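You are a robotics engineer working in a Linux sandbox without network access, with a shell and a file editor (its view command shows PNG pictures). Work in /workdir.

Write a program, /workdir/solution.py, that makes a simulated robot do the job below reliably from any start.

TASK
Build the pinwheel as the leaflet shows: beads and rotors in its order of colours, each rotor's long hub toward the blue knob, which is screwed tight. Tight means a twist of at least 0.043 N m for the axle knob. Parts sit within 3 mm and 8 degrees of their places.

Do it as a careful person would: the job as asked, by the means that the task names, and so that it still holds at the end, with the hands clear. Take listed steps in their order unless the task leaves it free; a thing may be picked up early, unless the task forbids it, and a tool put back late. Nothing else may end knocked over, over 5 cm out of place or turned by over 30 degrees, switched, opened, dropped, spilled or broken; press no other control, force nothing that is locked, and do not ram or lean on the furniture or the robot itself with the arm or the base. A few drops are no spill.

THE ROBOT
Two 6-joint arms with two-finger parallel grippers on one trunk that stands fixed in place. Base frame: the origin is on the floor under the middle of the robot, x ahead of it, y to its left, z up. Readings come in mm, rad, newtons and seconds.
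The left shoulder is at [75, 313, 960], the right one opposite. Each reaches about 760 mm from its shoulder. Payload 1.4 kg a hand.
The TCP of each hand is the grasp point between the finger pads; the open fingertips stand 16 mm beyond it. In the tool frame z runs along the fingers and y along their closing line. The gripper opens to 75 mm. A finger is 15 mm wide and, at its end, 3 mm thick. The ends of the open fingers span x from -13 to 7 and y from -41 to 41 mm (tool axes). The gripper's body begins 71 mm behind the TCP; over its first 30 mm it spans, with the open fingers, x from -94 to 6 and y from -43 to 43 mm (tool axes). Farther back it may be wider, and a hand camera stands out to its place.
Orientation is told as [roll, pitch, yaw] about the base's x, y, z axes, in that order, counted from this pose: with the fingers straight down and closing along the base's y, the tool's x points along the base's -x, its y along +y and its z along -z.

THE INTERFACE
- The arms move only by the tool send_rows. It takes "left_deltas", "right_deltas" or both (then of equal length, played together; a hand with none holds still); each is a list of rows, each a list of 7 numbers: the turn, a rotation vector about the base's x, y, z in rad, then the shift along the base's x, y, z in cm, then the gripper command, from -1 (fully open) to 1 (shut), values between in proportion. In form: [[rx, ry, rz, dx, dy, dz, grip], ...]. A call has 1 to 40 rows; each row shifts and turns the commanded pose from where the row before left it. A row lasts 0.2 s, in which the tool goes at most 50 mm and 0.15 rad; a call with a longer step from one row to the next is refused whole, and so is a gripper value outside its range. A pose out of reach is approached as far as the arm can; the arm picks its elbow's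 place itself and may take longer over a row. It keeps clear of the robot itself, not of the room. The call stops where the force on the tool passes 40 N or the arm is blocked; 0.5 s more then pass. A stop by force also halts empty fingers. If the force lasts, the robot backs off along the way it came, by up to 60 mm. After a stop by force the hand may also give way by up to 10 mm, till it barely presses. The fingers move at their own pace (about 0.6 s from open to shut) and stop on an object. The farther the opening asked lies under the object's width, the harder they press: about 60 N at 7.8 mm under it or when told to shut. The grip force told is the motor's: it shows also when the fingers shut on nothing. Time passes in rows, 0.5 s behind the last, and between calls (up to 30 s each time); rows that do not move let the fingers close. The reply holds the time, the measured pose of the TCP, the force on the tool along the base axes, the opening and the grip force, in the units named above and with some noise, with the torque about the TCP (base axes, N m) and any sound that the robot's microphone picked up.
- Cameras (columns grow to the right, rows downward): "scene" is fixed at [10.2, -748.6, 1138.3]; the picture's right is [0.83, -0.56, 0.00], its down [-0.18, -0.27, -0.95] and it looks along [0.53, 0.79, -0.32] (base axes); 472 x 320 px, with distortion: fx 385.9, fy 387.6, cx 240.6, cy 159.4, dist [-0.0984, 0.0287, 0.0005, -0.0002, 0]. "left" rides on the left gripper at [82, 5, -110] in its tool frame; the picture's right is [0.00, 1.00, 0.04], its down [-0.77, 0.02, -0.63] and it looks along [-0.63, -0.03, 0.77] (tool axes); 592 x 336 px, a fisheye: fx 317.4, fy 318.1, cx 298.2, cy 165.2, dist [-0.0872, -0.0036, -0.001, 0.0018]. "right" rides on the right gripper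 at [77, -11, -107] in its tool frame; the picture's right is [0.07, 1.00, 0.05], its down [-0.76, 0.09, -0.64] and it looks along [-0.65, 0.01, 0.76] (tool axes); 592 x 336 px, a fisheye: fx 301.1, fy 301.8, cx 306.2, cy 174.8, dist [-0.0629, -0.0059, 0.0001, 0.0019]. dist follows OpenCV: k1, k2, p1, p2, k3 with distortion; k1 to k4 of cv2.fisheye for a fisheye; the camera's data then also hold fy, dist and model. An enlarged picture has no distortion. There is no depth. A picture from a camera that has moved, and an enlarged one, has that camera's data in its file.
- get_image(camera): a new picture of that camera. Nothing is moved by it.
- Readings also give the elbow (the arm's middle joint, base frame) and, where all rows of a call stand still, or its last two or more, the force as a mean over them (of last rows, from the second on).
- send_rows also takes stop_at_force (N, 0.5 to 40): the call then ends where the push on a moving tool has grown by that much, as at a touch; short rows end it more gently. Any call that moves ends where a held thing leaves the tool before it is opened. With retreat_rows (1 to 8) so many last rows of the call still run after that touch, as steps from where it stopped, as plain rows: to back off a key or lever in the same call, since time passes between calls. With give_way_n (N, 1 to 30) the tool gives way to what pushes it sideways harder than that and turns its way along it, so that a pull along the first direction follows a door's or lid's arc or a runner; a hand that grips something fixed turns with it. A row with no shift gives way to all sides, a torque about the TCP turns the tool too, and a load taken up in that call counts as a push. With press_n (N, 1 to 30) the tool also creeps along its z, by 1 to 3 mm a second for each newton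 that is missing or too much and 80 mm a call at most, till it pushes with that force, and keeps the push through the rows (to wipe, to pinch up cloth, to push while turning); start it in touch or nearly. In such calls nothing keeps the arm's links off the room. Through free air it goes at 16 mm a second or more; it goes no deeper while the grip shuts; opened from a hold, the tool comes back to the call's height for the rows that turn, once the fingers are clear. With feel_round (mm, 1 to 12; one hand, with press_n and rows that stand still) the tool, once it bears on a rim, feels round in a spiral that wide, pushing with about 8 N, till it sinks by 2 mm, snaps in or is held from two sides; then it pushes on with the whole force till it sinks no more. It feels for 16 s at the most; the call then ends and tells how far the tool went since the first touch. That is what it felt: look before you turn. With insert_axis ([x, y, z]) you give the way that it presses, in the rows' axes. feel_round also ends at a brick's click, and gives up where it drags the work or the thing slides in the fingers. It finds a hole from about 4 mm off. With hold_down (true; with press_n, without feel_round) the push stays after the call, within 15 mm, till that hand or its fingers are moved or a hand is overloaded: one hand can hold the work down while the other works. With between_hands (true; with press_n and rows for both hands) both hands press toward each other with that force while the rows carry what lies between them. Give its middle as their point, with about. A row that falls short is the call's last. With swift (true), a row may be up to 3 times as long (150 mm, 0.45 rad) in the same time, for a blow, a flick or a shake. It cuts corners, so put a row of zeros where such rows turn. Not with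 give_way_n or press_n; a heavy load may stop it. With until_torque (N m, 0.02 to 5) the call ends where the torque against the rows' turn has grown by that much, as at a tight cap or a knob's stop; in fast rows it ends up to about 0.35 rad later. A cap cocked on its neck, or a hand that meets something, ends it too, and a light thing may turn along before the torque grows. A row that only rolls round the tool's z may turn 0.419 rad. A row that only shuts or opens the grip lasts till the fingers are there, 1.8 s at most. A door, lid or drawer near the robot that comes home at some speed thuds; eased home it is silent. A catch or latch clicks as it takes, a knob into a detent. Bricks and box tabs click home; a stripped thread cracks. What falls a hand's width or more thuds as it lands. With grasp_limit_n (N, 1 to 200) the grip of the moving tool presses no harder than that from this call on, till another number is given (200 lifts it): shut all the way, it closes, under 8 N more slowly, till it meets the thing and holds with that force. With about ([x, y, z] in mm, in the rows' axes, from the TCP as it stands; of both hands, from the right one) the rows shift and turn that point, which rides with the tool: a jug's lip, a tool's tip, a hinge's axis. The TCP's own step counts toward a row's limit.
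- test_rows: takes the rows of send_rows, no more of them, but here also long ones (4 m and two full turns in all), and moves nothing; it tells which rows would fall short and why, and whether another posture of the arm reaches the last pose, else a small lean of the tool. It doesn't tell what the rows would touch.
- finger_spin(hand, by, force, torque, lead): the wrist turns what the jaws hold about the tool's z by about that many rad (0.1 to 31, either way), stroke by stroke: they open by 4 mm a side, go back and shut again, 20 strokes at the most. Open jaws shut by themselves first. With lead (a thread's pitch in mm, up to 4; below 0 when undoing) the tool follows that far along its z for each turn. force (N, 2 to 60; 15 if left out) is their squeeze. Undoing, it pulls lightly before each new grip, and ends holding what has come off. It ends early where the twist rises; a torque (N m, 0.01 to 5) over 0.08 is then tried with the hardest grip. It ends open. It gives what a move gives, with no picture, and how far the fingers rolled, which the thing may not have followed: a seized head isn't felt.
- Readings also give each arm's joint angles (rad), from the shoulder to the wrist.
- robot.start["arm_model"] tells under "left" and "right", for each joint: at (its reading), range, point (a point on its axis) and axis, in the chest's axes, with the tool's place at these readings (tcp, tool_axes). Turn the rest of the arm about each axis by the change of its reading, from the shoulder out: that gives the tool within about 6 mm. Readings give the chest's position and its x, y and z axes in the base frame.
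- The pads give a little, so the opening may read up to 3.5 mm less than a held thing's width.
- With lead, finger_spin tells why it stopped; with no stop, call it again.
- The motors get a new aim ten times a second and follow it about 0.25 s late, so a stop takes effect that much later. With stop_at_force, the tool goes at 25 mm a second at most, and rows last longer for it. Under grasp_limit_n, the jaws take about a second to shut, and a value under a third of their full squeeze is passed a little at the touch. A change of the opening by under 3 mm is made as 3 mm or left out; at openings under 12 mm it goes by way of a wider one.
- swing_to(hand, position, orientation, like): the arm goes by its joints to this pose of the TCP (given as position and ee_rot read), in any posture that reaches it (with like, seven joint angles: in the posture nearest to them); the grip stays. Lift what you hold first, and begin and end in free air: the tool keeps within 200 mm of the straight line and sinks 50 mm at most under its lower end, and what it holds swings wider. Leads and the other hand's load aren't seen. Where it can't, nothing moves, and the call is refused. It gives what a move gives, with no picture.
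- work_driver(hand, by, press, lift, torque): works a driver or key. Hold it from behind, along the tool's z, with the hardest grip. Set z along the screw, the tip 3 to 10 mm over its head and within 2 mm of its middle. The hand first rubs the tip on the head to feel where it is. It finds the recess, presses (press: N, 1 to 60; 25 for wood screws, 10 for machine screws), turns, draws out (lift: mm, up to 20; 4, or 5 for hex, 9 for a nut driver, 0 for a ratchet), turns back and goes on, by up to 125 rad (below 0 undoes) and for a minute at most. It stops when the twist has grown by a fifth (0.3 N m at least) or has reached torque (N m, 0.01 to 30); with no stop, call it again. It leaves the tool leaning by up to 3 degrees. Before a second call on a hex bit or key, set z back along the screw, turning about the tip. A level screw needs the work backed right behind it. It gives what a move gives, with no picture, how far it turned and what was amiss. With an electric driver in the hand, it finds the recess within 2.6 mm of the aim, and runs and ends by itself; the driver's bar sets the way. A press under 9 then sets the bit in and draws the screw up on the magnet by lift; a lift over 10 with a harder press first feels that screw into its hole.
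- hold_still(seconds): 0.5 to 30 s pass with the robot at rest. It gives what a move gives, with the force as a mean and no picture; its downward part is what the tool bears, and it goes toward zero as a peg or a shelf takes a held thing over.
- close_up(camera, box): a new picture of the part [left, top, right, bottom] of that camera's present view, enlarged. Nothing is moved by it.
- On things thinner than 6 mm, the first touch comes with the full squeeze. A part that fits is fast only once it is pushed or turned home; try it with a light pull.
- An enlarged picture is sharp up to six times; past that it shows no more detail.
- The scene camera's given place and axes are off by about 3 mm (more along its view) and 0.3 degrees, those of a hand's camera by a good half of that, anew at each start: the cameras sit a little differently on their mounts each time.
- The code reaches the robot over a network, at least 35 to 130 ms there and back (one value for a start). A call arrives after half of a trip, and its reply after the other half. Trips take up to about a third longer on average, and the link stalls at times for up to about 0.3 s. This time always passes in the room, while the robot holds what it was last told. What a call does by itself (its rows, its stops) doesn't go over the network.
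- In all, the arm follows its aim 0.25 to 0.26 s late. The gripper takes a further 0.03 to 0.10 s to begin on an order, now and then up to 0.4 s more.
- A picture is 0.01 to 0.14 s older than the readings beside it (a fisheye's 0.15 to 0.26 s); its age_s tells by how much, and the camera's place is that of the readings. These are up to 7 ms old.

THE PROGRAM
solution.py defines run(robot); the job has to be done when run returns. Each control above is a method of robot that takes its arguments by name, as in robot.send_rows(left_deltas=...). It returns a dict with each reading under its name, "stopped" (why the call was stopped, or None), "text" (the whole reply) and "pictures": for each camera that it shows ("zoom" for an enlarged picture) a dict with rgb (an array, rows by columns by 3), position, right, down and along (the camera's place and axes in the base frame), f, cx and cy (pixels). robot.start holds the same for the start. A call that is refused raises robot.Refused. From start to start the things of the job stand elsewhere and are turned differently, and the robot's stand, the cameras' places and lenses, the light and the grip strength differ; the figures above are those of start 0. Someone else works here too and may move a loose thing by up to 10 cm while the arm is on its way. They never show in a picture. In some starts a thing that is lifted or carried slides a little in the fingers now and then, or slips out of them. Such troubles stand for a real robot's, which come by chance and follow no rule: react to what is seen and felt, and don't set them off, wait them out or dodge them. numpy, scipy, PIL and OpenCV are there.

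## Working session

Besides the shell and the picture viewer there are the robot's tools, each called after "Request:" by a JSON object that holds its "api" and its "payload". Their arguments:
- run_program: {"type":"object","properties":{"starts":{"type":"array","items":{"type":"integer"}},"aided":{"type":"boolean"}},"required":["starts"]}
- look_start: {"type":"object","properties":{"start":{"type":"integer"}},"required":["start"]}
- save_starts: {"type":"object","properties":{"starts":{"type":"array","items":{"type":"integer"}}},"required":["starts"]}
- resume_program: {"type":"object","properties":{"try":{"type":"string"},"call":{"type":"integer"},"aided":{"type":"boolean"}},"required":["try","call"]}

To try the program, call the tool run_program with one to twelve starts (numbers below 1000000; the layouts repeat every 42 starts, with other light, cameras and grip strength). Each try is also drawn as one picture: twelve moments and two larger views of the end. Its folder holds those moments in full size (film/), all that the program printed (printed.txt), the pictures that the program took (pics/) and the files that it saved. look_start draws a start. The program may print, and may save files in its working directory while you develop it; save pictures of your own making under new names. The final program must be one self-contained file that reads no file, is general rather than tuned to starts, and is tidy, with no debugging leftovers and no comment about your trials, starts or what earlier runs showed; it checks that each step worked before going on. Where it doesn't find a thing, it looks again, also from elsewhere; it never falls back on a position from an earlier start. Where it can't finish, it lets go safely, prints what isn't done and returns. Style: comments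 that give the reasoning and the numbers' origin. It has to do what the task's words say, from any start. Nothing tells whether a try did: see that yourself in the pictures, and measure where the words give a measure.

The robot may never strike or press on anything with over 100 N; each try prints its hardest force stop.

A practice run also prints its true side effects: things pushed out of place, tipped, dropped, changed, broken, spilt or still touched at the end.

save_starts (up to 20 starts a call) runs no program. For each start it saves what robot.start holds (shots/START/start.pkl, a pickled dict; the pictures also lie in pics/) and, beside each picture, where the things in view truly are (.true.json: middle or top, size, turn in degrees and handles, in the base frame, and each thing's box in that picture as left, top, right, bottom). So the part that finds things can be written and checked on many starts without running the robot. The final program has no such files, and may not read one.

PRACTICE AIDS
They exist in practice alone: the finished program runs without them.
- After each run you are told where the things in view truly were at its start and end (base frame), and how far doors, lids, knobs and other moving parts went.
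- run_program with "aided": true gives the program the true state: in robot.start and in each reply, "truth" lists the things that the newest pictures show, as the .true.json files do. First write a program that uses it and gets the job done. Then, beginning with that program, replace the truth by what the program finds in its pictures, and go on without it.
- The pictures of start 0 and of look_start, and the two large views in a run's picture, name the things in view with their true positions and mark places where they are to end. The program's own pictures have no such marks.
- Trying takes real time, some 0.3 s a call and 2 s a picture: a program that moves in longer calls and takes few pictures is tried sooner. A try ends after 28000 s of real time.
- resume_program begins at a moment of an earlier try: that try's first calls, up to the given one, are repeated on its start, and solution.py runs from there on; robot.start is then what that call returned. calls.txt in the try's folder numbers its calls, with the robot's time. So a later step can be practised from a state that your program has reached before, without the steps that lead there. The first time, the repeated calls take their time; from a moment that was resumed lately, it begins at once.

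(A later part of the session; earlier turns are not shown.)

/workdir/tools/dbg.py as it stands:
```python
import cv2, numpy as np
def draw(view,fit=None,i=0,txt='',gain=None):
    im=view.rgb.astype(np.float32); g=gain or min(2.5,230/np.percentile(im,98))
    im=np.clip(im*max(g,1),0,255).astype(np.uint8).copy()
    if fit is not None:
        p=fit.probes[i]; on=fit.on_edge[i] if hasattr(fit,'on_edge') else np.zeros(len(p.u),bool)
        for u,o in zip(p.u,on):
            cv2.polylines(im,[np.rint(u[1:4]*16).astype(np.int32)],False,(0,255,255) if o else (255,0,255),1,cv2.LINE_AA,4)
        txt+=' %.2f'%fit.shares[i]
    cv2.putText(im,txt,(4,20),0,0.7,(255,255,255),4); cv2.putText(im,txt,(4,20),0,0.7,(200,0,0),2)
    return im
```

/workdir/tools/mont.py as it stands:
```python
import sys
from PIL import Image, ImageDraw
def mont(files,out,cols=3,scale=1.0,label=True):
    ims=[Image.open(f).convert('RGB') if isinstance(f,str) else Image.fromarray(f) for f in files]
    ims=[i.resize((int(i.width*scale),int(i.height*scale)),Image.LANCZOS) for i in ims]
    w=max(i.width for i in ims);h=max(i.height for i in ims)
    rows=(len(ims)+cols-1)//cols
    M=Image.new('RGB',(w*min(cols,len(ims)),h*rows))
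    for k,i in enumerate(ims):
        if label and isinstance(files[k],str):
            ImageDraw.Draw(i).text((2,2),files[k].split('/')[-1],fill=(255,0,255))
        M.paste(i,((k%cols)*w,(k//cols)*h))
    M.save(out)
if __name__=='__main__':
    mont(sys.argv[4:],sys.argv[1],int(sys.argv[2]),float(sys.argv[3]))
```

```bash
cd /workdir && ls runs | tail -12 && wc -l src/*.py && grep -n -i "resist\|stroke\|knob" runs/069_start27/log.txt | tail -60
```

```text
064_start29
064_start30
064_start31
066_start23
067_start23
068_start22
069_start21
069_start22
069_start23
069_start27
069_start30
069_start72
   195 src/a_geom.py
   114 src/b_view.py
   126 src/c_fit.py
   463 src/d_things.py
   289 src/e_arm.py
   203 src/f_room.py
   164 src/g_calibrate.py
   166 src/h_handle.py
   412 src/i_join.py
   155 src/j_survey.py
   138 src/k_build.py
  2425 total
120:[724 1585]   resistance 16 at -42 d 3.6
121:[727 1602]   stroke -55 102 d 3.6 M 66 w 23.7
123:[731 1615]   stroke -55 -40 d 4.1 M -74 w 23.1
124:[732 1618]   stroke -40 -28 d 4.1 M 10 w 23.2
125:[735 1624]   stroke -40 -28 d 4.1 M -13 w 39.2
126:[735 1624]   resistance 23 at -40 d 4.1
128:[738 1630]   stroke -55 -53 d 4.1 M -32 w 23.7
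129:[739 1633]   stroke -53 -42 d 4.1 M 23 w 23.7
130:[742 1639]   stroke -53 -43 d 4.1 M 0 w 38.6
131:[742 1639]   resistance 24 at -53 d 4.1
133:[745 1644]   stroke -55 -53 d 4.1 M -4 w 23.4
134:[746 1647]   stroke -53 -42 d 4.1 M 40 w 23.4
135:[749 1653]   stroke -53 -42 d 4.1 M 1 w 38.4
136:[749 1653]   resistance 39 at -53 d 4.1
138:[752 1658]   stroke -55 -54 d 4.1 M -86 w 23.1
139:[753 1661]   stroke -54 -42 d 4.1 M 24 w 23.1
140:[756 1667]   stroke -54 -42 d 4.1 M -14 w 39.1
141:[756 1667]   resistance 38 at -54 d 4.1
143:[759 1672]   stroke -55 -53 d 4.1 M -25 w 23.4
144:[760 1675]   stroke -53 -41 d 4.1 M 52 w 23.4
145:[763 1681]   stroke -53 -42 d 4.1 M 3 w 38.4
146:[763 1681]   resistance 49 at -53 d 4.1
147:[766 1697]   stroke -55 102 d 4.1 M 67 w 23.8
148:[770 1716]   stroke -55 102 d 4.5 M 75 w 23.1
150:[778 1753]   stroke -55 -54 d 5.4 M -36 w 23.4
151:[779 1756]   stroke -54 -42 d 5.4 M -39 w 23.4
152:[782 1762]   stroke -54 -43 d 5.4 M -7 w 38.4
153:[782 1762]   resistance -31 at -54 d 5.4
155:[785 1768]   stroke -55 -53 d 5.4 M -6 w 23.5
156:[786 1770]   stroke -53 -42 d 5.4 M 18 w 23.5
157:[789 1776]   stroke -53 -42 d 5.4 M -12 w 38.5
158:[789 1776]   resistance 31 at -53 d 5.4
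160:[792 1782]   stroke -55 -44 d 5.4 M -6 w 23.7
161:[793 1785]   stroke -44 -32 d 5.4 M 31 w 23.7
162:[796 1791]   stroke -44 -32 d 5.4 M 3 w 38.6
163:[796 1791]   resistance 27 at -44 d 5.4
165:[799 1797]   stroke -55 -53 d 5.5 M -67 w 23.1
166:[800 1799]   stroke -53 -42 d 5.5 M 0 w 23.1
167:[803 1805]   stroke -53 -42 d 5.5 M -15 w 39.1
168:[803 1805]   resistance 14 at -53 d 5.5
170:[806 1811]   stroke -55 -54 d 5.5 M -3 w 23.5
171:[807 1814]   stroke -54 -43 d 5.5 M 39 w 23.5
172:[810 1820]   stroke -54 -43 d 5.5 M -7 w 38.5
173:[810 1820]   resistance 46 at -54 d 5.5
174:[813 1834]   stroke -55 102 d 5.5 M 59 w 23.8
176:[817 1846]   stroke -55 -53 d 5.9 M -20 w 23.2
177:[818 1848]   stroke -53 -42 d 5.9 M 20 w 23.2
178:[821 1854]   stroke -53 -42 d 5.9 M -39 w 39.2
179:[821 1854]   resistance 60 at -53 d 5.9
181:[824 1860]   stroke -55 -54 d 5.9 M -58 w 23.5
182:[825 1863]   stroke -54 -42 d 5.9 M 8 w 23.5
183:[828 1868]   stroke -54 -43 d 5.9 M 20 w 38.5
184:[828 1868]   resistance -11 at -54 d 5.9
186:[831 1873]   stroke -55 -54 d 5.9 M -50 w 23.5
187:[832 1876]   stroke -54 -42 d 5.9 M 18 w 23.5
188:[835 1882]   stroke -54 -43 d 5.9 M 16 w 38.5
189:[835 1882]   resistance 1 at -54 d 5.9
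190:[841 1895]   inspected blue knob 5.2 [-3.  -0.5 -5.2] want 9.1
206:<run_path>.Trouble: the blue knob isn't home
208:[841 1895] SAID The pinwheel isn't finished: the blue knob isn't home. Fitted so far: wooden stick, green bead, white bead, orange bead, brown block, yellow spacer, orange rotor, white rotor, green rotor, yellow spacer; all other parts are still to be fitted.
```

```bash
cd /workdir && cat src/h_handle.py
```

```text
# ---------------------------------------------------------------- picking and putting

HOVER = 45      # height from which a thing is looked at last and taken; over all that lies round it
MARGIN = 5.5    # between each open finger and the thing
DETOUR = 2.5    # as much strain as it is worth to put a thing down and take it anew


def strain(room, arm, thing, grips, places):
    """For each grip and each column of places, how hard it is for the arm to hold the thing at all
    of that column: near the end of a joint's range, stretched out or close to something.
    Infinite where it can't."""
    shut, opened = (room.gauge(arm, [thing], thing.width + 2 * margin) for margin in (0, MARGIN))
    q = arm.joints(places[:, None] @ grips[:, None])
    leeway = arm.leeway(q).min(0)
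    cost = np.where(leeway > 0.03, 0.02 / leeway ** 2 + 3 * np.clip(1.1 - q[..., 2].min(0), 0, 1), np.inf)
    for at in q:
        fine = np.isfinite(cost)
        if fine.any():
            gap = opened(at[fine])
            # The balls stand up to 4 mm proud of the real hand, and places are known to 2 mm. So a
            # slight overlap is a last resort, as long as the fingers don't close into it.
            bearable = (gap > -6) & (shut(at[fine]) > np.minimum(gap, 0) - 1)
            cost[fine] += np.where(bearable, 4 / np.maximum(gap, 1) + 3 * np.maximum(1 - gap, 0), np.inf)
    return cost


def along(poses, way, distances):
    """A row of the poses for each distance."""
    return poses[None].shifted(np.reshape(distances, (-1, 1, 1)) * way)


class Choice:
    """Per arm and grip, the easiest column of the places: its strain and its first pose."""

    def __init__(self, room, thing, places, drawback=0.0):
        self.grips, dislike = thing.grips()
        cost = np.array([strain(room, arm, thing, self.grips, places) for arm in room.arms])
        self.cost, self.poses = cost.min(2) + dislike / 2 + drawback, places[0, cost.argmin(2)]

    @classmethod
    def lying(cls, room, thing, pose, drawback=0.0):
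        return cls(room, thing, along(thing.alike(pose), Z, [0, HOVER]), drawback)

    def to(self, other):
        return (self.cost + other.cost).min()


def free_spots(room, thing):
    """Poses all over the table in which the thing could lie, each the roomiest for 60 mm round,
    and what speaks against each."""
    n = 6000
    places = np.c_[RANDOM.uniform(215, 560, n), RANDOM.uniform(-450, 450, n), np.zeros(n)]
    places[:, 2] = room.floor(places)
    poses = Pose(rot(Z, RANDOM.uniform(-np.pi, np.pi, n)), places) @ thing.resting()
    # The table's edge isn't known, but there is table between the trays and for 160 mm round the foot.
    sure = np.vstack([room.built[0].pose(ring(160, 0))] + [tray.points() for tray in room.all(Tray)])
    table = Solids([hull(np.vstack([sure - 500 * Z, sure + 500 * Z]))])
    poses = poses[table.distance(poses(thing.pose.inv()(thing.focus()))).max(1) < -10]
    others = Solids([s for t in room.things if t is not thing for s in t.solids()])
    points = outline_points(thing, poses)
    points[..., 2] = room.table + 8     # a level at which rims and rests are met
    gap, spots = others.distance(points).min(1), []
    while gap.max() > 6:
        i = gap.argmax()
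        spots.append((poses[i], max(25 - gap[i], 0) / 10))
        gap[norm(poses.p - poses.p[i]) < 60] = 0
    return spots


def look_at(room, arm, thing, wider=1):
    """Corrects the thing's pose by a close-up from where the camera is, if that shows it."""
    views = [room.picture(arm, thing.focus(), [thing], 18 * wider)]
    fit = thing.fit(views, np.multiply(thing.lying_spread, [wider, wider, 1, 1, 1, wider]))
    if thing.is_seen(fit, views):
        thing.pose = fit.pose
        return True
    return False


def seize(room, arm, thing, grip, way):
    """Closes the fingers on the thing, coming from that way."""
    tool = thing.pose @ grip
    if norm(arm.pose.p - tool.p - way) > 15:
        room.go(arm, arm.joints(tool.shifted(way)))
    arm.grip(thing.width + 2 * MARGIN)
    arm.slide(tool.shifted(25 * unit(way)))
    arm.settle(tool.shifted(25 * unit(way)), 16 * Z, 1.5)
    stopped = arm.slide(tool, 0.2, False)
    for _ in range(2):
        if not stopped and norm(arm.pose(16 * Z) - tool(16 * Z)) > 1.2:
            stopped = arm.nudge(16 * Z, tool(16 * Z), free=False)
    arm.grip(0, grasp_limit_n=thing.squeeze)
    if not -4.5 < arm.width - thing.width < 1.5:    # the pads give by up to 3.5 mm
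        arm.grip(max(arm.width, thing.width) + 2 * MARGIN)
        arm.slide(tool.shifted(way), free=False)
        raise Lost(f"the fingers missed the {thing}")
    arm.held, arm.grasp = thing, arm.pose.inv() @ thing.pose
    arm.grasp = arm.grasp.shifted(-Y * (arm.grasp @ grip).p[1])     # the jaws have centred it


def pick(room, thing, here, there):
    """Takes the thing in the way that suits both choices best. Gives the arm, and the pose there."""
    best = np.unravel_index((here.cost + there.cost).argmin(), here.cost.shape)
    arm, grip, thing.pose = room.arms[best[0]], here.grips[best[1]], here.poses[best]
    room.make_way(arm)
    arm.opening = 60
    hover = (thing.pose @ grip).shifted(HOVER * Z)
    hidden = Solids(room.solids([thing])).hide((hover @ arm.mount).p, thing.focus()).mean() > 0.3
    size = norm(np.ptp(thing.focus(), axis=0))  # from the hover, the camera takes in about 165 mm
    for from_above, wider in (hidden or size > 165, 1), (True, 2.5):
        if not (from_above and room.look_from(arm, thing.focus(), Z, 0.25, 150 + size / 2, [thing])):
            room.go(arm, arm.joints(hover))
        if look_at(room, arm, thing, wider):
            break
    else:
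        raise Lost(f"the {thing} isn't where it was")
    # The pads are wide enough to take a thing a little off their middle, which helps next to a rim.
    grips = along(grip, np.cross(grip.y, thing.pose.R[2]), [0, -2.5, 2.5])[:, 0]
    gaps = room.gauge(arm, [thing], thing.width + 2 * MARGIN)(arm.joints(thing.pose @ grips))
    grip = grips[np.minimum(gaps, 6).argmax()]
    seize(room, arm, thing, grip, HOVER * Z)
    arm.slide((thing.pose @ grip).shifted(HOVER * Z), free=False)
    return arm, there.poses[best]


def let_go(arm, thing, way):
    arm.held = None
    arm.grip(thing.width + 2 * MARGIN)
    arm.slide(arm.pose.shifted(way), 0.4, False)


def put(room, arm, pose):
    thing, tool = arm.held, pose @ arm.grasp.inv()
    room.go(arm, arm.joints(tool.shifted(HOVER * Z)))
    arm.slide(tool, 0.2, False)
    let_go(arm, thing, HOVER * Z)
    thing.pose = pose


def tip_up(room, thing):
    """Turns a toppled part toward its bottom as far as the hand can. Let go just over a free spot,
    it falls the rest of the quarter turn by itself."""
    here, tipped, spots = Choice.lying(room, thing, thing.pose), Pose(rot(Y, -thing.TIP)), []
    lowest = min(thing.points(tipped)[:, 2].min(), (tipped @ here.grips)(FINGER[:2])[..., 2].min())
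    for spot, drawback in free_spots(room, thing):
        spots.append(Choice(room, thing, along(spot @ thing.spins() @ tipped, Z, [-lowest, HOVER - lowest]), drawback))
    if not any(np.isfinite(here.to(spot)) for spot in spots):
        raise NoWay(f"the {thing} can't be stood up")
    put(room, *pick(room, thing, here, min(spots, key=here.to)))


def fetch(room, thing, there):
    """Gives the arm that holds the thing in a grip with which it can take it there. Where no grip
    suits both ends well, the thing is first moved to a spot from which one does."""
    here = Choice.lying(room, thing, thing.pose)
    if here.to(there) > here.cost.min() + there.cost.min() + DETOUR:
        spots = [Choice.lying(room, thing, *spot) for spot in free_spots(room, thing)]
        spot = min(spots, key=lambda s: here.to(s) + s.to(there), default=here)
        if spot.to(there) + here.to(spot) - here.cost.min() < here.to(there) - 0.5:
            put(room, *pick(room, thing, here, spot))
            here = spot
    if not np.isfinite(here.to(there)):
        raise NoWay(f"no grip suits the {thing}")
    return pick(room, thing, here, there)[0]
```

```bash
cd /workdir && sed -n 95,210p runs/069_start27/log.txt
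```

```text
[686 1502]   stroke -54 -42 d 3.5 M 7 w 23.2
[689 1508]   stroke -54 -43 d 3.5 M -28 w 39.2
[689 1508]   resistance 36 at -54 d 3.5
[692 1513] STOPPED stopped in row 4 (left hand): the torque grew by the amount asked; the comm
[692 1513]   stroke -55 -54 d 3.5 M -20 w 23.5
[693 1516]   stroke -54 -42 d 3.5 M -21 w 23.5
[696 1522]   stroke -54 -43 d 3.5 M -29 w 38.5
[696 1522]   resistance 7 at -54 d 3.5
[699 1528] STOPPED stopped in row 4 (left hand): the torque grew by the amount asked; the comm
[699 1528]   stroke -55 -53 d 3.5 M -43 w 23.7
[700 1530]   stroke -53 -42 d 3.5 M -25 w 23.7
[703 1536]   stroke -53 -42 d 3.5 M -11 w 38.6
[703 1536]   resistance -14 at -53 d 3.5
[706 1544] STOPPED stopped in row 7 (left hand): the torque grew by the amount asked; the comm
[706 1544]   stroke -55 -39 d 3.5 M -43 w 23.2
[707 1546]   stroke -39 -28 d 3.5 M 2 w 23.2
[710 1552]   stroke -39 -28 d 3.5 M 0 w 39.2
[710 1552]   resistance 2 at -39 d 3.5
[713 1560] STOPPED stopped in row 5 (left hand): the torque grew by the amount asked; the comm
[713 1560]   stroke -55 -46 d 3.6 M -45 w 23.7
[714 1563]   stroke -46 -34 d 3.6 M 54 w 23.7
[717 1569]   stroke -46 -34 d 3.6 M -6 w 38.6
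[717 1569]   resistance 60 at -46 d 3.6
[721 1579]   stroke -42 -31 d 3.6 M 39 w 23.1
[724 1585]   stroke -42 -31 d 3.6 M 23 w 39.1
[724 1585]   resistance 16 at -42 d 3.6
[727 1602]   stroke -55 102 d 3.6 M 66 w 23.7
[731 1615] STOPPED stopped in row 7 (left hand): the torque grew by the amount asked; the comm
[731 1615]   stroke -55 -40 d 4.1 M -74 w 23.1
[732 1618]   stroke -40 -28 d 4.1 M 10 w 23.2
[735 1624]   stroke -40 -28 d 4.1 M -13 w 39.2
[735 1624]   resistance 23 at -40 d 4.1
[738 1630] STOPPED stopped in row 4 (left hand): the torque grew by the amount asked; the comm
[738 1630]   stroke -55 -53 d 4.1 M -32 w 23.7
[739 1633]   stroke -53 -42 d 4.1 M 23 w 23.7
[742 1639]   stroke -53 -43 d 4.1 M 0 w 38.6
[742 1639]   resistance 24 at -53 d 4.1
[745 1644] STOPPED stopped in row 4 (left hand): the torque grew by the amount asked; the comm
[745 1644]   stroke -55 -53 d 4.1 M -4 w 23.4
[746 1647]   stroke -53 -42 d 4.1 M 40 w 23.4
[749 1653]   stroke -53 -42 d 4.1 M 1 w 38.4
[749 1653]   resistance 39 at -53 d 4.1
[752 1658] STOPPED stopped in row 4 (left hand): the torque grew by the amount asked; the comm
[752 1658]   stroke -55 -54 d 4.1 M -86 w 23.1
[753 1661]   stroke -54 -42 d 4.1 M 24 w 23.1
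[756 1667]   stroke -54 -42 d 4.1 M -14 w 39.1
[756 1667]   resistance 38 at -54 d 4.1
[759 1672] STOPPED stopped in row 4 (left hand): the torque grew by the amount asked; the comm
[759 1672]   stroke -55 -53 d 4.1 M -25 w 23.4
[760 1675]   stroke -53 -41 d 4.1 M 52 w 23.4
[763 1681]   stroke -53 -42 d 4.1 M 3 w 38.4
[763 1681]   resistance 49 at -53 d 4.1
[766 1697]   stroke -55 102 d 4.1 M 67 w 23.8
[770 1716]   stroke -55 102 d 4.5 M 75 w 23.1
[778 1753] STOPPED stopped in row 4 (left hand): the torque grew by the amount asked; the comm
[778 1753]   stroke -55 -54 d 5.4 M -36 w 23.4
[779 1756]   stroke -54 -42 d 5.4 M -39 w 23.4
[782 1762]   stroke -54 -43 d 5.4 M -7 w 38.4
[782 1762]   resistance -31 at -54 d 5.4
[785 1768] STOPPED stopped in row 4 (left hand): the torque grew by the amount asked; the comm
[785 1768]   stroke -55 -53 d 5.4 M -6 w 23.5
[786 1770]   stroke -53 -42 d 5.4 M 18 w 23.5
[789 1776]   stroke -53 -42 d 5.4 M -12 w 38.5
[789 1776]   resistance 31 at -53 d 5.4
[792 1782] STOPPED stopped in row 6 (left hand): the torque grew by the amount asked; the comm
[792 1782]   stroke -55 -44 d 5.4 M -6 w 23.7
[793 1785]   stroke -44 -32 d 5.4 M 31 w 23.7
[796 1791]   stroke -44 -32 d 5.4 M 3 w 38.6
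[796 1791]   resistance 27 at -44 d 5.4
[799 1797] STOPPED stopped in row 4 (left hand): the torque grew by the amount asked; the comm
[799 1797]   stroke -55 -53 d 5.5 M -67 w 23.1
[800 1799]   stroke -53 -42 d 5.5 M 0 w 23.1
[803 1805]   stroke -53 -42 d 5.5 M -15 w 39.1
[803 1805]   resistance 14 at -53 d 5.5
[806 1811] STOPPED stopped in row 4 (left hand): the torque grew by the amount asked; the comm
[806 1811]   stroke -55 -54 d 5.5 M -3 w 23.5
[807 1814]   stroke -54 -43 d 5.5 M 39 w 23.5
[810 1820]   stroke -54 -43 d 5.5 M -7 w 38.5
[810 1820]   resistance 46 at -54 d 5.5
[813 1834]   stroke -55 102 d 5.5 M 59 w 23.8
[817 1846] STOPPED stopped in row 4 (left hand): the torque grew by the amount asked; the comm
[817 1846]   stroke -55 -53 d 5.9 M -20 w 23.2
[818 1848]   stroke -53 -42 d 5.9 M 20 w 23.2
[821 1854]   stroke -53 -42 d 5.9 M -39 w 39.2
[821 1854]   resistance 60 at -53 d 5.9
[824 1860] STOPPED stopped in row 4 (left hand): the torque grew by the amount asked; the comm
[824 1860]   stroke -55 -54 d 5.9 M -58 w 23.5
[825 1863]   stroke -54 -42 d 5.9 M 8 w 23.5
[828 1868]   stroke -54 -43 d 5.9 M 20 w 38.5
[828 1868]   resistance -11 at -54 d 5.9
[831 1873] STOPPED stopped in row 4 (left hand): the torque grew by the amount asked; the comm
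[831 1873]   stroke -55 -54 d 5.9 M -50 w 23.5
[832 1876]   stroke -54 -42 d 5.9 M 18 w 23.5
[835 1882]   stroke -54 -43 d 5.9 M 16 w 38.5
[835 1882]   resistance 1 at -54 d 5.9
[841 1895]   inspected blue knob 5.2 [-3.  -0.5 -5.2] want 9.1
[841 1895] Traceback (most recent call last):
  File "solution.py", line 2599, in build
    if not BLOB: return _build(room)
                        ~~~~~~^^^^^^
  File "solution.py", line 2406, in build
    mount(room, *next(step for step in plan if step[0] not in room.built))
    ~~~~~^^^^^^^^^^^^^^^^^^^^^^^^^^^^^^^^^^^^^^^^^^^^^^^^^^^^^^^^^^^^^^^^^
  File "solution.py", line 2593, in mount
    def mount(room, *a): checkpoint('s%d' % (len(room.built) - 1), (room, list(ST))); _mount(room, *a)
                                                                                      ~~~~~~^^^^^^^^^^
  File "solution.py", line 2358, in mount
    join(room, thing, host, depth * Thing.scale)
    ~~~~^^^^^^^^^^^^^^^^^^^^^^^^^^^^^^^^^^^^^^^^
  File "solution.py", line 2347, in join
    raise Trouble(f"the {thing} isn't home")
<run_path>.Trouble: the blue knob isn't home

[841 1895] SAID The pinwheel isn't finished: the blue knob isn't home. Fitted so far: wooden stick, green bead, white bead, orange bead, brown block, yellow spacer, orange rotor, white rotor, green rotor, yellow spacer; all other parts are still to be fitted.
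[842 1902] real 2755 s, cpu 115 s
```

```bash
cd /workdir && cat src/i_join.py
```

```text
# ---------------------------------------------------------------- joining two parts
# The arm alone gets a part to within 2 to 5 mm of its place. So the other hand's camera looks
# at the part and its host from two sides, and the part's grasp is corrected by what it sees.

def sightlines(room, eye, face, sights, without):
    """Joints, ways and distances from which the camera sees a face. sights are the least and the
    greatest sine of its angle over the face."""
    n = 6000
    ways = turned(face.R, direction(RANDOM.uniform(-np.pi, np.pi, n), np.arcsin(RANDOM.uniform(*sights, n))))
    far = 150 + 320 * RANDOM.uniform(size=n) ** 2
    q, i = room.viewpoints(eye, face(np.vstack([corners((-6, -6, 0.5), (6, 6, 10)), -4 * Z])), ways, far, without)
    return q, ways[i], far[i]


def from_two_sides(room, eye, face, sights, focus, without, shoot, read):
    """Takes the camera round a face, until read makes sense of what shoot got at two places well
    apart. The newest pictures come first."""
    q, ways, far = sightlines(room, eye, face, sights, without)
    clear = room.gauge(eye)(q) > 25
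    q, ways, far = q[clear], ways[clear], far[clear]
    # Best are near views that take in all of the focus, with the table as a plain background,
    # but not from so high that its top glares.
    camera, other = eye.tool(q) @ eye.mount, room.other(eye)
    seen = eye.sees(camera.inv()(focus), 0) & ~Solids(other.bulk()).hide(camera.p[:, None], focus)
    cost = far / 200 - 5 * seen.mean(1) - np.minimum(ways[:, 2], 0.3) + 3 * np.maximum(ways[:, 2] - 0.7, 0)
    # With the arm stretched or its wrist swung far out, the calibration holds only to 8 mm instead of 3.
    cost += 3 * (np.maximum(72 * DEG - q[:, 2], 0) + np.maximum(np.abs(q[:, 4]) - 70 * DEG, 0))
    visits = []
    for _ in range(min(5, len(q))):
        partners = [way for way, _ in visits] or ways
        order = np.argsort(cost + 1 / (norm(np.cross(ways[:, None], partners)).max(1) + 0.01) + 0.3 * norm(q - eye.q))
        went = room.go_to_first(eye, q[order])
        way = ways[order[went or 0]]
        cost += 2 * (angle_between(ways, way) < 0.25)
        if went is not None:
            views = shoot()
            for other_way, other_views in visits:
                result = norm(np.cross(way, other_way)) > 0.4 and read(views + other_views)
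                if result:
                    return result
            visits.append((way, views))


class Joint:
    """A held thing on its way onto or into a host. Depths count from the host's mouth."""

    def __init__(self, room, arm, host, spin):
        self.room, self.arm, self.eye = room, arm, room.other(arm)
        self.thing, self.host, self.spin = arm.held, host, spin
        self.sway = np.multiply(host.standing_spread, [2, 1, 0.3, 1, 1, 1])     # the host's spread when it is touched
        self.squint = np.zeros(3)   # how far the watching camera is off, where it stands now
        self.thuds = Arm.thuds

    goal = property(lambda self: self.host.mouth() @ self.spin)
    depth = property(lambda self: -self.goal.inv()(self.thing.pose.p)[2])
    up = property(lambda self: Z - self.goal.z[2] * self.goal.z)    # across the axis, so none on an upright one

    def tool(self, depth, turn=0 * Z):
        return self.goal @ Pose(rot(turn), -np.multiply.outer(depth, Z)) @ self.arm.grasp.inv()

    def last_free(self, tools, width, leeway=0.03):
        """Up to which of these poses the arm can follow, with the fingers that far apart."""
        q, clearance = self.arm.joints(tools[1:]), self.room.gauge(self.arm, [self.thing], width)
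        return np.cumprod((clearance(q) > 0) & (self.arm.leeway(q) > leeway), 0).sum(0)

    def pictures(self):
        """Close-ups of the mouth and of the whole host."""
        frames = self.goal(drum(18, -35, 35)), self.host.focus()
        return [self.room.picture(self.eye, frame, [self.thing, self.host]) for frame in frames]

    def read(self, views, host_spread, wobble):
        """The fits of host and thing, or None if either is in doubt."""
        host = self.host.fit([view.amended(self.thing) for view in views], host_spread, wobble)
        close = [view.amended(self.host, -shift) for view, shift in zip(views, host.shifts)][::2]
        thing = self.thing.fit(close, self.thing.held_spread, wobble / 3)
        if len(close) > 1 and min(thing.shares) < 0.8:  # it may have slid or swivelled between the pads
            slid = self.thing.fit(close, (5, 2, 5, 0.02, 0.12, 0.02), wobble / 3, self.arm.grasp.inv() @ Pose(p=8 * Z))
            thing = slid if slid.score > 1.1 * thing.score else thing
        if host.share > 0.5 and min(thing.shares) > 0.55:
            return host, thing

    def study(self, host_spread):
        focus = np.vstack([self.host.focus(), self.goal(drum(7, -22, -12)), self.thing.pose(drum(5, 3, 9))])
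        fits = from_two_sides(self.room, self.eye, self.goal, self.thing.sights, focus, [self.thing, self.host],
                              self.pictures, lambda views: self.read(views, host_spread, 0.6))
        self.squint = fits[0].shifts[0] if fits else np.zeros(3)
        return fits

    def measure(self):
        """A large correction moves the wrist, with errors of its own, and so calls for another look."""
        for _ in range(3):
            fits = self.study(self.host.standing_spread)
            if Arm.thuds > self.thuds and isinstance(self.room.built[-1], (Spacer, Rotor)):
                raise Fallen(f"the {self.room.built[-1]} has fallen off the axle")
            if not fits:
                raise Trouble(f"the {self.thing} isn't seen at the {self.host}")
            step = self.thing.pose.step_to(fits[1].pose)
            self.room.move_built(self.host, fits[0].pose)
            self.thing.pose = fits[1].pose
            self.arm.grasp = self.arm.pose.inv() @ self.thing.pose
            if self.arm.leeway(self.arm.joints(self.tool(np.array([-10, 15])))).min() < 0:
                raise Trouble(f"the {self.thing} has turned too far in the fingers")
            if norm(step[:3]) < 7 and norm(step[3:]) < 4 * DEG:
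                return
            self.stand_off()
        raise Trouble(f"the looks at the {self.thing} don't agree")

    def glance(self):
        """Where the thing is against the mouth, which it may be pushing aside. One view mostly does."""
        views = [view.amended(None, -self.squint) for view in self.pictures()]
        fits = self.read(views, self.sway, 0) or self.study(self.sway)
        if fits:
            return (self.host.mouth(fits[0].pose) @ self.spin).inv()(fits[1].pose.p)

    def mouth_now(self):
        views = [view.amended(self.thing, -self.squint) for view in self.pictures()]
        fits, pushed = [self.host.fit(views, self.sway)], copy.copy(self.host)
        if isinstance(pushed, Block):   # a part that sticks on the axle shoves and tilts the whole pinwheel
            for push in 8, 16:
                pushed.pose = self.host.pose.shifted(-push * self.goal.z)
                fits.append(pushed.fit(views, (2.5, 2, 1, 0.01, 0.03, 0.02)))
        return self.host.mouth(max(fits, key=lambda fit: fit.score).pose)

    def is_on(self, depth):
        """A part that rides on the rim is off the middle, and only seems a little deep. One that is
        well on may be hidden, but then the arm's readings tell its place well enough."""
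        at = self.glance() if depth < 5 else self.mouth_now().inv()(self.thing.pose.p)
        return at is not None and norm(at[:2]) < 8 and -at[2] > max(depth, 0.3 + 0.5 * norm(at[:2]))

    def stand_off(self):
        """Leaves a gap before the mouth that the camera can look into past thing and fingertips."""
        tool = self.tool(min(-9, self.arm.grasp.inv()(FINGER[:2])[:, 2].min() - 12))
        self.arm.slide(tool, 0.08, False)   # slowly, so that a tilted host doesn't fall back with a jolt
        self.arm.settle(tool, self.arm.grasp.p, 2.5)

    def run_up(self, bite):
        """Each move ends about 0.7 mm off at random. Steps that all go the same way share the same
        friction, so their misses can be averaged. On the level axle, a touch tips the pinwheel up
        and folds the wrist down; a part that comes a little high is helped on by that."""
        arm, point, axis = self.arm, self.arm.grasp.p, self.goal.z
        marks = self.goal.p - np.outer([-15, -10, -7, -4.5, -2, bite], axis) + 0.8 * self.up
        arm.settle(self.tool(-7), point, 5)
        arm.nudge(point, marks[0])
        arm.nudge(point, marks[1])
        for here, there, share in zip(marks[1:], marks[2:], (0.5, 0.4, 0.3, 0.25)):
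            step = there - here + share * (here - self.thing.pose.p)
            arm.creep(point, np.linspace(0, step, int(norm(step) / 1.5) + 2)[1:])

    def stir(self, point, radii):
        """Takes a point of the tool round the axis, in circles that pass through these radii."""
        turns = np.arange(1, 8 * len(radii) + 9) / 8
        circles = direction(2 * np.pi * turns) * np.interp(turns, range(len(radii) + 2), [0, *radii, 0])[:, None]
        self.arm.creep(point, turned(self.goal.R, circles))

    def coax(self, depth):
        """Whether the thing is that deep, if need be after stirring it off a rim or shoulder. The
        host goes along for the first 3 mm or so."""
        if self.is_on(depth):
            return True
        self.stir(self.arm.grasp.p, (2.7, 4.1, 5.5))
        return self.is_on(depth)

    def enter(self, least, go_on):
        """Just in, which does no harm if it misses; then go_on takes it so deep that there is no doubt."""
        for _ in range(10):
            self.measure()
            self.run_up(3.5)
            if self.coax(least) and go_on():
                return
            self.stand_off()
        raise Trouble(f"the {self.thing} doesn't go onto the {self.host}")

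    def seek(self, eye, depth, spread):
        """The thing's fit at about that depth, or somewhat short of it, if it is seen there."""
        room, thing = self.room, self.thing
        places = [self.goal.shifted((short - depth) * self.goal.z) for short in (0, 2.5 * spread)]
        focus = np.vstack([place(thing.pose.inv()(thing.focus())) for place in places])
        thing.pose = places[0]
        top = thing.pose @ Pose(p=thing.height * thing.scale * Z)

        def read(views):
            sought = thing.plugged()
            for sought.pose in places:
                fit = sought.fit(views, (2.5, 2.5, spread, *thing.held_spread[3:]), 0.6)
                if thing.is_seen(fit, views):
                    return fit

        room.make_way(eye)
        return from_two_sides(room, eye, top, (0.25, 0.85), focus, [thing, self.host],
                              lambda: [room.picture(eye, focus, [thing], 15)], read)

    def inspect(self, depth, spread, least):
        """Whether the thing really sits at least that deep, now that it is free of the fingers.
        If it doesn't seem to, the whole pinwheel may just have been moved."""
        fit = None
        for eye in self.arm, self.eye, self.arm:
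            fit = self.seek(eye, depth, spread) or fit
            if fit:
                self.thing.pose = fit.pose
                if self.depth > least:
                    return True
            follow_foot(self.room)
        if not fit:
            raise Lost(f"the {self.thing} isn't seen on the {self.host}")
        return False

    def complete(self, depth):
        """Tells whether the thing got that deep."""
        try:
            self.room.go(self.arm, self.arm.joints(self.tool(-25)))
            self.stand_off()
            self.put_on(depth)
        except Trouble:
            at = self.goal.inv()(self.thing.pose.p)
            if norm(at[:2]) > 10 or at[2] > 25:
                raise
            if at[2] > 0:   # otherwise it is on its host, and safest left there
                self.arm.slide(self.tool(-25))
                raise
        return self.leave(depth)


class Threading(Joint):
    """A loose part. It is slid on as far as the hand can go; its weight or the next part does the rest."""
    WELL_ON, PAST_STEP = 18, 14.5   # the axle's thread ends 10.5 mm deep, in a step of 0.5 mm

    def rock(self):
        """Tilts the thing to every side in turn: 3 degrees lift its bore's edge over the step, and
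        8 would jam it. Stirring would only take the loosely standing pinwheel along."""
        sides = direction(np.arange(9) * 45 * DEG)
        tools = self.tool(self.WELL_ON, np.multiply.outer(np.linspace(0, 6 * DEG, 5), sides))
        q = self.arm.joints(tools)
        self.arm.follow([*q[self.last_free(tools, self.thing.width), range(len(sides))], q[0, 0]], 0.3, False)

    def go_on(self):
        self.arm.slide(self.tool(self.WELL_ON), 0.1, False)
        if self.is_on(self.PAST_STEP):
            return True
        self.rock()
        return self.is_on(self.PAST_STEP)

    def put_on(self, depth):
        self.enter(1.2, self.go_on)
        self.room.make_way(self.arm)
        # The axle gives way upward only, and least near the block, where a short part would bind.
        tools = self.tool(np.linspace(self.depth, min(depth, 7 * self.thing.height), 40)).shifted(self.up)
        self.arm.slide(tools[self.last_free(tools, self.thing.width + 2 * MARGIN)], 0.2, False)

    def leave(self, depth):
        """A bead has to drop home. A part on the axle only has to leave room for the next to get on."""
        drops, left_at = self.goal.z[2] > 0.9, self.depth
        let_go(self.arm, self.thing, (20 + left_at) * self.goal.z)
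        home = self.inspect(depth, 5, depth - 5) if drops else self.inspect(left_at, 5, self.thing.height + 4)
        self.host.bare = max(self.depth / Thing.scale - self.thing.height, 11)
        self.thing.pose = self.goal.shifted(-depth * self.goal.z)
        return home


class Seating(Joint):
    """A close-fitting square part. From 8 mm on it stands by itself, and mostly drops home when let go."""

    def push(self, depth, most):
        """Pushes a newton harder whenever the thing hardly moves, until it stands still at that
        depth. A square part wedges when the hand is a hair to one side; wiggling frees it."""
        arm, force, stalls = self.arm, 2, 0
        while stalls < 3 and force <= most:
            was = self.depth
            if arm.lean(self.tool(min(was + 1, depth)), arm.grasp.p, -force * self.goal.z):
                break
            if self.depth < min(was + 1.5, depth - 2) and force > 3:
                self.stir(8 * Z, (2.5, 2.5))
            if self.depth < was + 1.5:
                force, stalls = force + 1, stalls + (self.depth > depth - 2)
        arm.lean(self.tool(min(self.depth, depth)), arm.grasp.p, 0 * Z)

    def put_on(self, depth):
        def go_on():
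            self.room.make_way(self.arm)
            self.push(depth, 8)
            return self.depth > 8

        self.enter(0.6, go_on)

    def leave(self, depth):
        arm, thing = self.arm, self.thing
        for most in 8, 12, 16, None:
            let_go(arm, thing, -35 * arm.pose.z)
            home = self.inspect(depth, 2.5, depth - 2.5)
            if home or not most:
                return home
            self.room.make_way(arm)
            seize(self.room, arm, thing, arm.grasp.inv(), -35 * (thing.pose @ arm.grasp.inv()).z)
            self.push(depth, most)


class Screwing(Joint):
    """The knob on the axle's thread. Angles count clockwise from the spin that it came in."""
    PITCH, CATCH = 1.0, 3.5     # the thread's pitch, and the depth at which it begins
    TURNS = 4, 12   # it has 4.6 turns, and takes more as the pads slip
    # The twist asked for is 0.043 N m, and readings scatter by 0.015. With this grip the pads slip
    # at about 0.15 N m, a third of what would tip the pinwheel over.
    TWIST, SQUEEZE = 0.06, 10
    TRIAL = 12 * DEG    # enough to take up the give of wrist and pinwheel
    turns, tight = 0.0, False

    twist = property(lambda self: self.arm.moment @ self.goal.z)
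    angle = property(lambda self: -heading((self.goal.inv() @ self.thing.pose).x))

    def arc(self):
        """How far the hand can turn to either side."""
        angles = np.outer(np.arange(0, 120, 5) * DEG, [-1, 1])
        tools = self.tool(np.array([[-7], [self.CATCH]]), -np.multiply.outer(angles[:, None], Z))
        return angles[self.last_free(tools, self.thing.width + 2 * MARGIN + 3, 0.06).min(0), [0, 1]]

    def turn(self, start, end, depth, pace, free=False, **options):
        tools = self.tool(depth, -np.outer(np.linspace(start, end, 12), Z))
        return self.arm.follow(self.arm.joints(tools), pace, free, **options)

    def drawn_along(self, before):
        """How far the last spacer and hub have come toward the knob since that picture."""
        after, axis = self.pictures()[0], self.goal.z
        plane = np.array([axis, unit(np.cross(axis, self.goal.p - after.pose.p))])
        patch = self.goal.p + np.mgrid[-28:-7, -9:10].reshape(2, -1).T @ plane
        shifts = np.mgrid[-8:16:0.5, -6:6.5:0.5].reshape(2, -1).T
        moved = patch + (shifts @ plane)[:, None]
        shown = self.eye.sees(before.pose.inv()(patch), 0) & self.eye.sees(after.pose.inv()(moved), 0)
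        change = colour_axes(after.sample(after.project(moved))) - colour_axes(before.sample(before.project(patch)))
        return shifts[(((norm(change[..., 1:]) * shown).sum(1) + 5) / (shown.sum(1) + 5)).argmin(), 0]

    def engage(self):
        """Sets the knob on with a turn, and tries it with a light pull. That has to draw the axle
        along by more than the 5.5 mm of play that the stick has. Gives the angle that it is left at."""
        for _ in range(10):
            self.measure()
            before = self.pictures()[0]
            self.run_up(self.CATCH)
            self.coax(1.2)
            on = min(self.arc()[1], Knob.stroke[1])
            self.turn(0, on, self.CATCH, 0.4)
            for pull in 7, 11:
                self.turn(on, on, -pull, 0.06)
                if self.drawn_along(before) > 6.5:
                    self.turn(on, on, self.CATCH, 0.06)
                    return on
            self.turn(on, 0, -12, 0.6)  # well clear, since a mere touch might make it catch unnoticed
            self.stand_off()
        raise Trouble("the knob doesn't catch the thread")

    def release(self):
        self.arm.grip(self.thing.width + 2 * MARGIN + 3)
        self.arm.grasp = Pose(self.arm.grasp.R, (-3, 0, 5) - 7 * self.arm.grasp.z)  # in the middle of the pads from now on

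    def resistance(self, angle, depth):
        """The twist that the knob withstands: the reading after a little more turning, less that
        after the same move with open fingers, which is the wrist's own friction."""
        self.turn(angle, angle + self.TRIAL, depth, 0.3)
        gripping = self.twist
        self.release()
        self.turn(angle + self.TRIAL, angle, depth, 0.6)
        self.turn(angle, angle + self.TRIAL, depth, 0.3)
        return gripping - self.twist

    def reached(self, seat):
        return min(self.CATCH + self.PITCH * self.turns, seat)

    def tighten(self, angle, seat):
        """Stroke by stroke, until the knob has withstood the twist three times more than it has failed
        to. One such reading in twenty comes from the wrist's friction alone. Once it resists, the strokes
        are kept short, since pads that slip a long way round can come off it."""
        start, end = self.arc() - (0, self.TRIAL)
        withstood = 0
        for _ in range(int(self.TURNS[1] * 2 * np.pi / max(end - start, self.TRIAL))):
            depth = self.reached(seat)
            self.turn(angle, start, depth, 1.0, True)
            self.arm.grip(0, grasp_limit_n=self.SQUEEZE)
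            stopped = self.turn(start, start + self.TRIAL if withstood else end, depth, 0.9, until_torque=self.TWIST + 0.01)
            angle = np.clip(self.angle, start, end)
            self.turns += (angle - start) / (2 * np.pi)
            if stopped or withstood or self.turns > self.TURNS[0]:
                withstood = max(withstood + (1 if self.resistance(angle, depth) > self.TWIST else -1), 0)
            else:
                self.release()
            self.tight = withstood == 3
            if self.tight:
                break

    def take_again(self, depth):
        """Brings the open fingers back round the knob, where it is now seen to be."""
        self.leave(depth)
        self.room.move_built(self.host, self.host.pose.shifted(self.thing.pose.p - self.goal(-depth * Z)))
        self.room.make_way(self.arm)
        self.release()
        self.room.go(self.arm, self.arm.joints(self.tool(-25)))
        self.arm.slide(self.tool(depth), 0.2, False)
        self.arm.held = self.thing

    def put_on(self, seat):
        angle = self.engage()
        self.room.make_way(self.arm)
        self.release()
        for _ in range(4):
            try:
                return self.tighten(angle, seat)
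            except Lost:    # by the fingers only: the thread holds it
                self.take_again(self.reached(seat))
                angle = 0.0

    def leave(self, depth):
        let_go(self.arm, self.thing, 25 * self.goal.z)
        return self.inspect(depth, 5, depth - 6) and self.tight     # the pull leaves the stick leaning by up to its play
```

```bash
cd /workdir && ls dev tools; cat dev/drop.py; cat tools/lib.py; cat tools/build.py
```

```text
dev:
aid.py
drop.py
e0.py
e1.py
e2.py
e3.py
e4.py
e5.py
e6.py
e7.py
e8.py
e9.py
full.py
hooks.py
j1.py
j2.py
k91.py
knob2.py
p1.py
p2.py
rep.py
s1.py

tools:
build.py
cal1.py
cal2.py
cal3.py
cal4.py
cal5.py
calq.py
cam.py
dbg.py
dry.py
dryall.sh
ed.py
glance.py
kin.py
lib.py
mont.py
pick.sh
plot.py
rank.py
raw.py
sel.py
seq.py
stat.py
truth.py
views.py
# practice only: lets parts fall once each, and takes the fingers off the knob once
DROPPED = set(); DROPS = (Bead, Spacer, Knob)
def dropping(room): return room.built[0].pose.p[1] > -220
_complete = Joint.complete
def complete(s, depth):
    if dropping(s.room) and isinstance(s.thing, DROPS) and id(s.thing) not in DROPPED and s.thing.colour != 'orange':
        DROPPED.add(id(s.thing)); a = s.arm
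        if isinstance(s.thing, Bead):
            p = a.pose.p + 30 * Z
            P = Pose(a.pose.R, p) @ Pose(rot(Y, np.array([55, -55, 45, -45]) * DEG)); q = a.joints(P)
            s.room.go_to_first(a, q[(a.leeway(q) > 0.03) & (s.room.gauge(a)(q) > 10)])
        else: s.room.go(a, a.joints(s.tool(-25)))
        say('DROP', s.thing, s.thing.pose.p, s.thing.pose.z)
        a.grip(s.thing.width + 14); a.grip(0)
    return _complete(s, depth)
Joint.complete = complete
_tu2 = Screwing.turn
def tu2(s, a, b, d, *k, **o):
    r = _tu2(s, a, b, d, *k, **o)
    if o and dropping(s.room) and s.turns > 2 and 'off' not in DROPPED:
        DROPPED.add('off'); say('OFF THE KNOB'); s.release(); s.arm.slide(s.arm.pose.shifted(28 * s.goal.z)); s.arm.grip(0)
    return r
Screwing.turn = tu2
import sys,glob,pickle,time,os,json
sys.path.insert(0,'/workdir/tools')
for _f in sorted(glob.glob('/workdir/src/*.py')): exec(compile(open(_f).read(),_f,'exec'))
from mont import mont
from dbg import draw
np.set_printoptions(precision=2,suppress=True,linewidth=200)
class Fake:
    def __init__(s,n): s.start=pickle.load(open(f'/workdir/shots/{n}/start.pkl','rb'))
from PIL import Image
def load(run,start=None):
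    d=f'/workdir/runs/{run}'; L=pickle.load(open(d+'/log.pkl','rb')); V=[]
    R=Fake(0); R.start=L['start'] if 'start' in L else Fake(int(run.split('start')[1])).start
    room=Room(R); Thing.scale=L['scale']; room.table=L['table']
    for a in room.arms:
        x=L['arms'][a.side]; a.base=Pose(*x[:2]); a.mount=Pose(*x[2:4]); a.offset=x[4]
    F=sorted([f for f in glob.glob(d+'/pics/*.png') if '/000_' not in f],key=lambda f:int(os.path.basename(f).split('_')[0]))
    if len(F)!=len(L['views']): print('pictures',len(F),'views',len(L['views']))
    for e,f in zip(L['views'],F[-len(L['views']):]):
        f=[f]
        j=json.load(open(f[0][:-3]+'json')); j['rgb']=np.array(Image.open(f[0]).convert('RGB')); v=View(j)
        v.__dict__.update(e); v.pose=Pose(e['R'],e['p']); v.arm=getattr(room,e['side']); V.append(v)
    return room,V,L
TRUTH={}
exec(open('/workdir/dev/aid.py').read().split('def gather')[0])
def scene(run):
    """room (foot only), views, true things"""
    room,V,L=load(run); foot=Foot(Pose(*L['things'][0][1:])); room.things=[foot]
    seen={}
    for v in V:
        for t in v.truth or []: seen[(t['name'],tuple(np.round(np.array(t['centre'])/10)))]=t
    T=[]
    for t in seen.values():
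        if not any(t['name']==o['name'] and norm(np.subtract(t['centre'],o['centre']))<8 for o in T): T.append(t)
    return room,V,truth_things(room,foot,T)
RUNS=['039_start0', '039_start2', '039_start7', '040_start3', '040_start6', '040_start9', '040_start10', '040_start16', '040_start17', '040_start19']
def rgb_of(c):
    g=c[...,0]-(c[...,1]-c[...,2])/3; im=np.exp(np.stack([g+c[...,1],g,g-c[...,2]],-1))-12
    return np.ascontiguousarray(np.clip(im,0,255).astype(np.uint8)[::-1,::-1])
import io,zlib
def load_cp(run,name='s0'):
    class U(pickle.Unpickler):
        def persistent_load(s,n): return None if n in('robot','big') else globals()[n]
    state,Thing.scale,n,t=U(io.BytesIO(zlib.decompress(open(f'/workdir/runs/{run}/cp_{name}.bin','rb').read()))).load(); return state[0]
def view_of(run,room,call,side):
    """the picture taken by that call (play unknown)"""
    d=f'/workdir/runs/{run}'; calls=[l for l in open(d+'/calls.txt') if l.split()[0].rstrip(':').isdigit()]
    pics=[int(l.split()[0].rstrip(':')) for l in calls if 'close_up' in l or 'get_image' in l]
    F=sorted([f for f in glob.glob(d+'/pics/*.png') if '/000_' not in f],key=lambda f:int(os.path.basename(f).split('_')[0]))
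    f=F[pics.index(call)]; j=json.load(open(f[:-3]+'json')); j['rgb']=np.array(Image.open(f).convert('RGB')); v=View(j)
    a=getattr(room,side)
    v.arm,v.slack,v.n=a,np.zeros(6),call; v.read=joints_for(a.stand.inv()@v.told@a.told_mount.inv()); a.place(v); return v
exec('def overlay'+open('/workdir/dev/hooks.py').read().split('def overlay')[1].split('def show')[0])
"""build.py [dev files... | checkpoint.bin]: solution.py = src/*.py + dev files"""
import sys,glob,base64
s=''.join(open(f).read() for f in sorted(glob.glob('/workdir/src/*.py')))
for d in sys.argv[1:]:
    if d.endswith('.bin'): s+='\nBLOB = base64.b64decode(%r)\n'%base64.b64encode(open(d,'rb').read())
    elif '=' in d: s+='\n'+d+'\n'
    else: s+='\n\n'+open(f'/workdir/dev/{d}.py').read()
compile(s,'solution.py','exec'); open('/workdir/solution.py','w').write(s); print(s.count('\n'),'lines')
```

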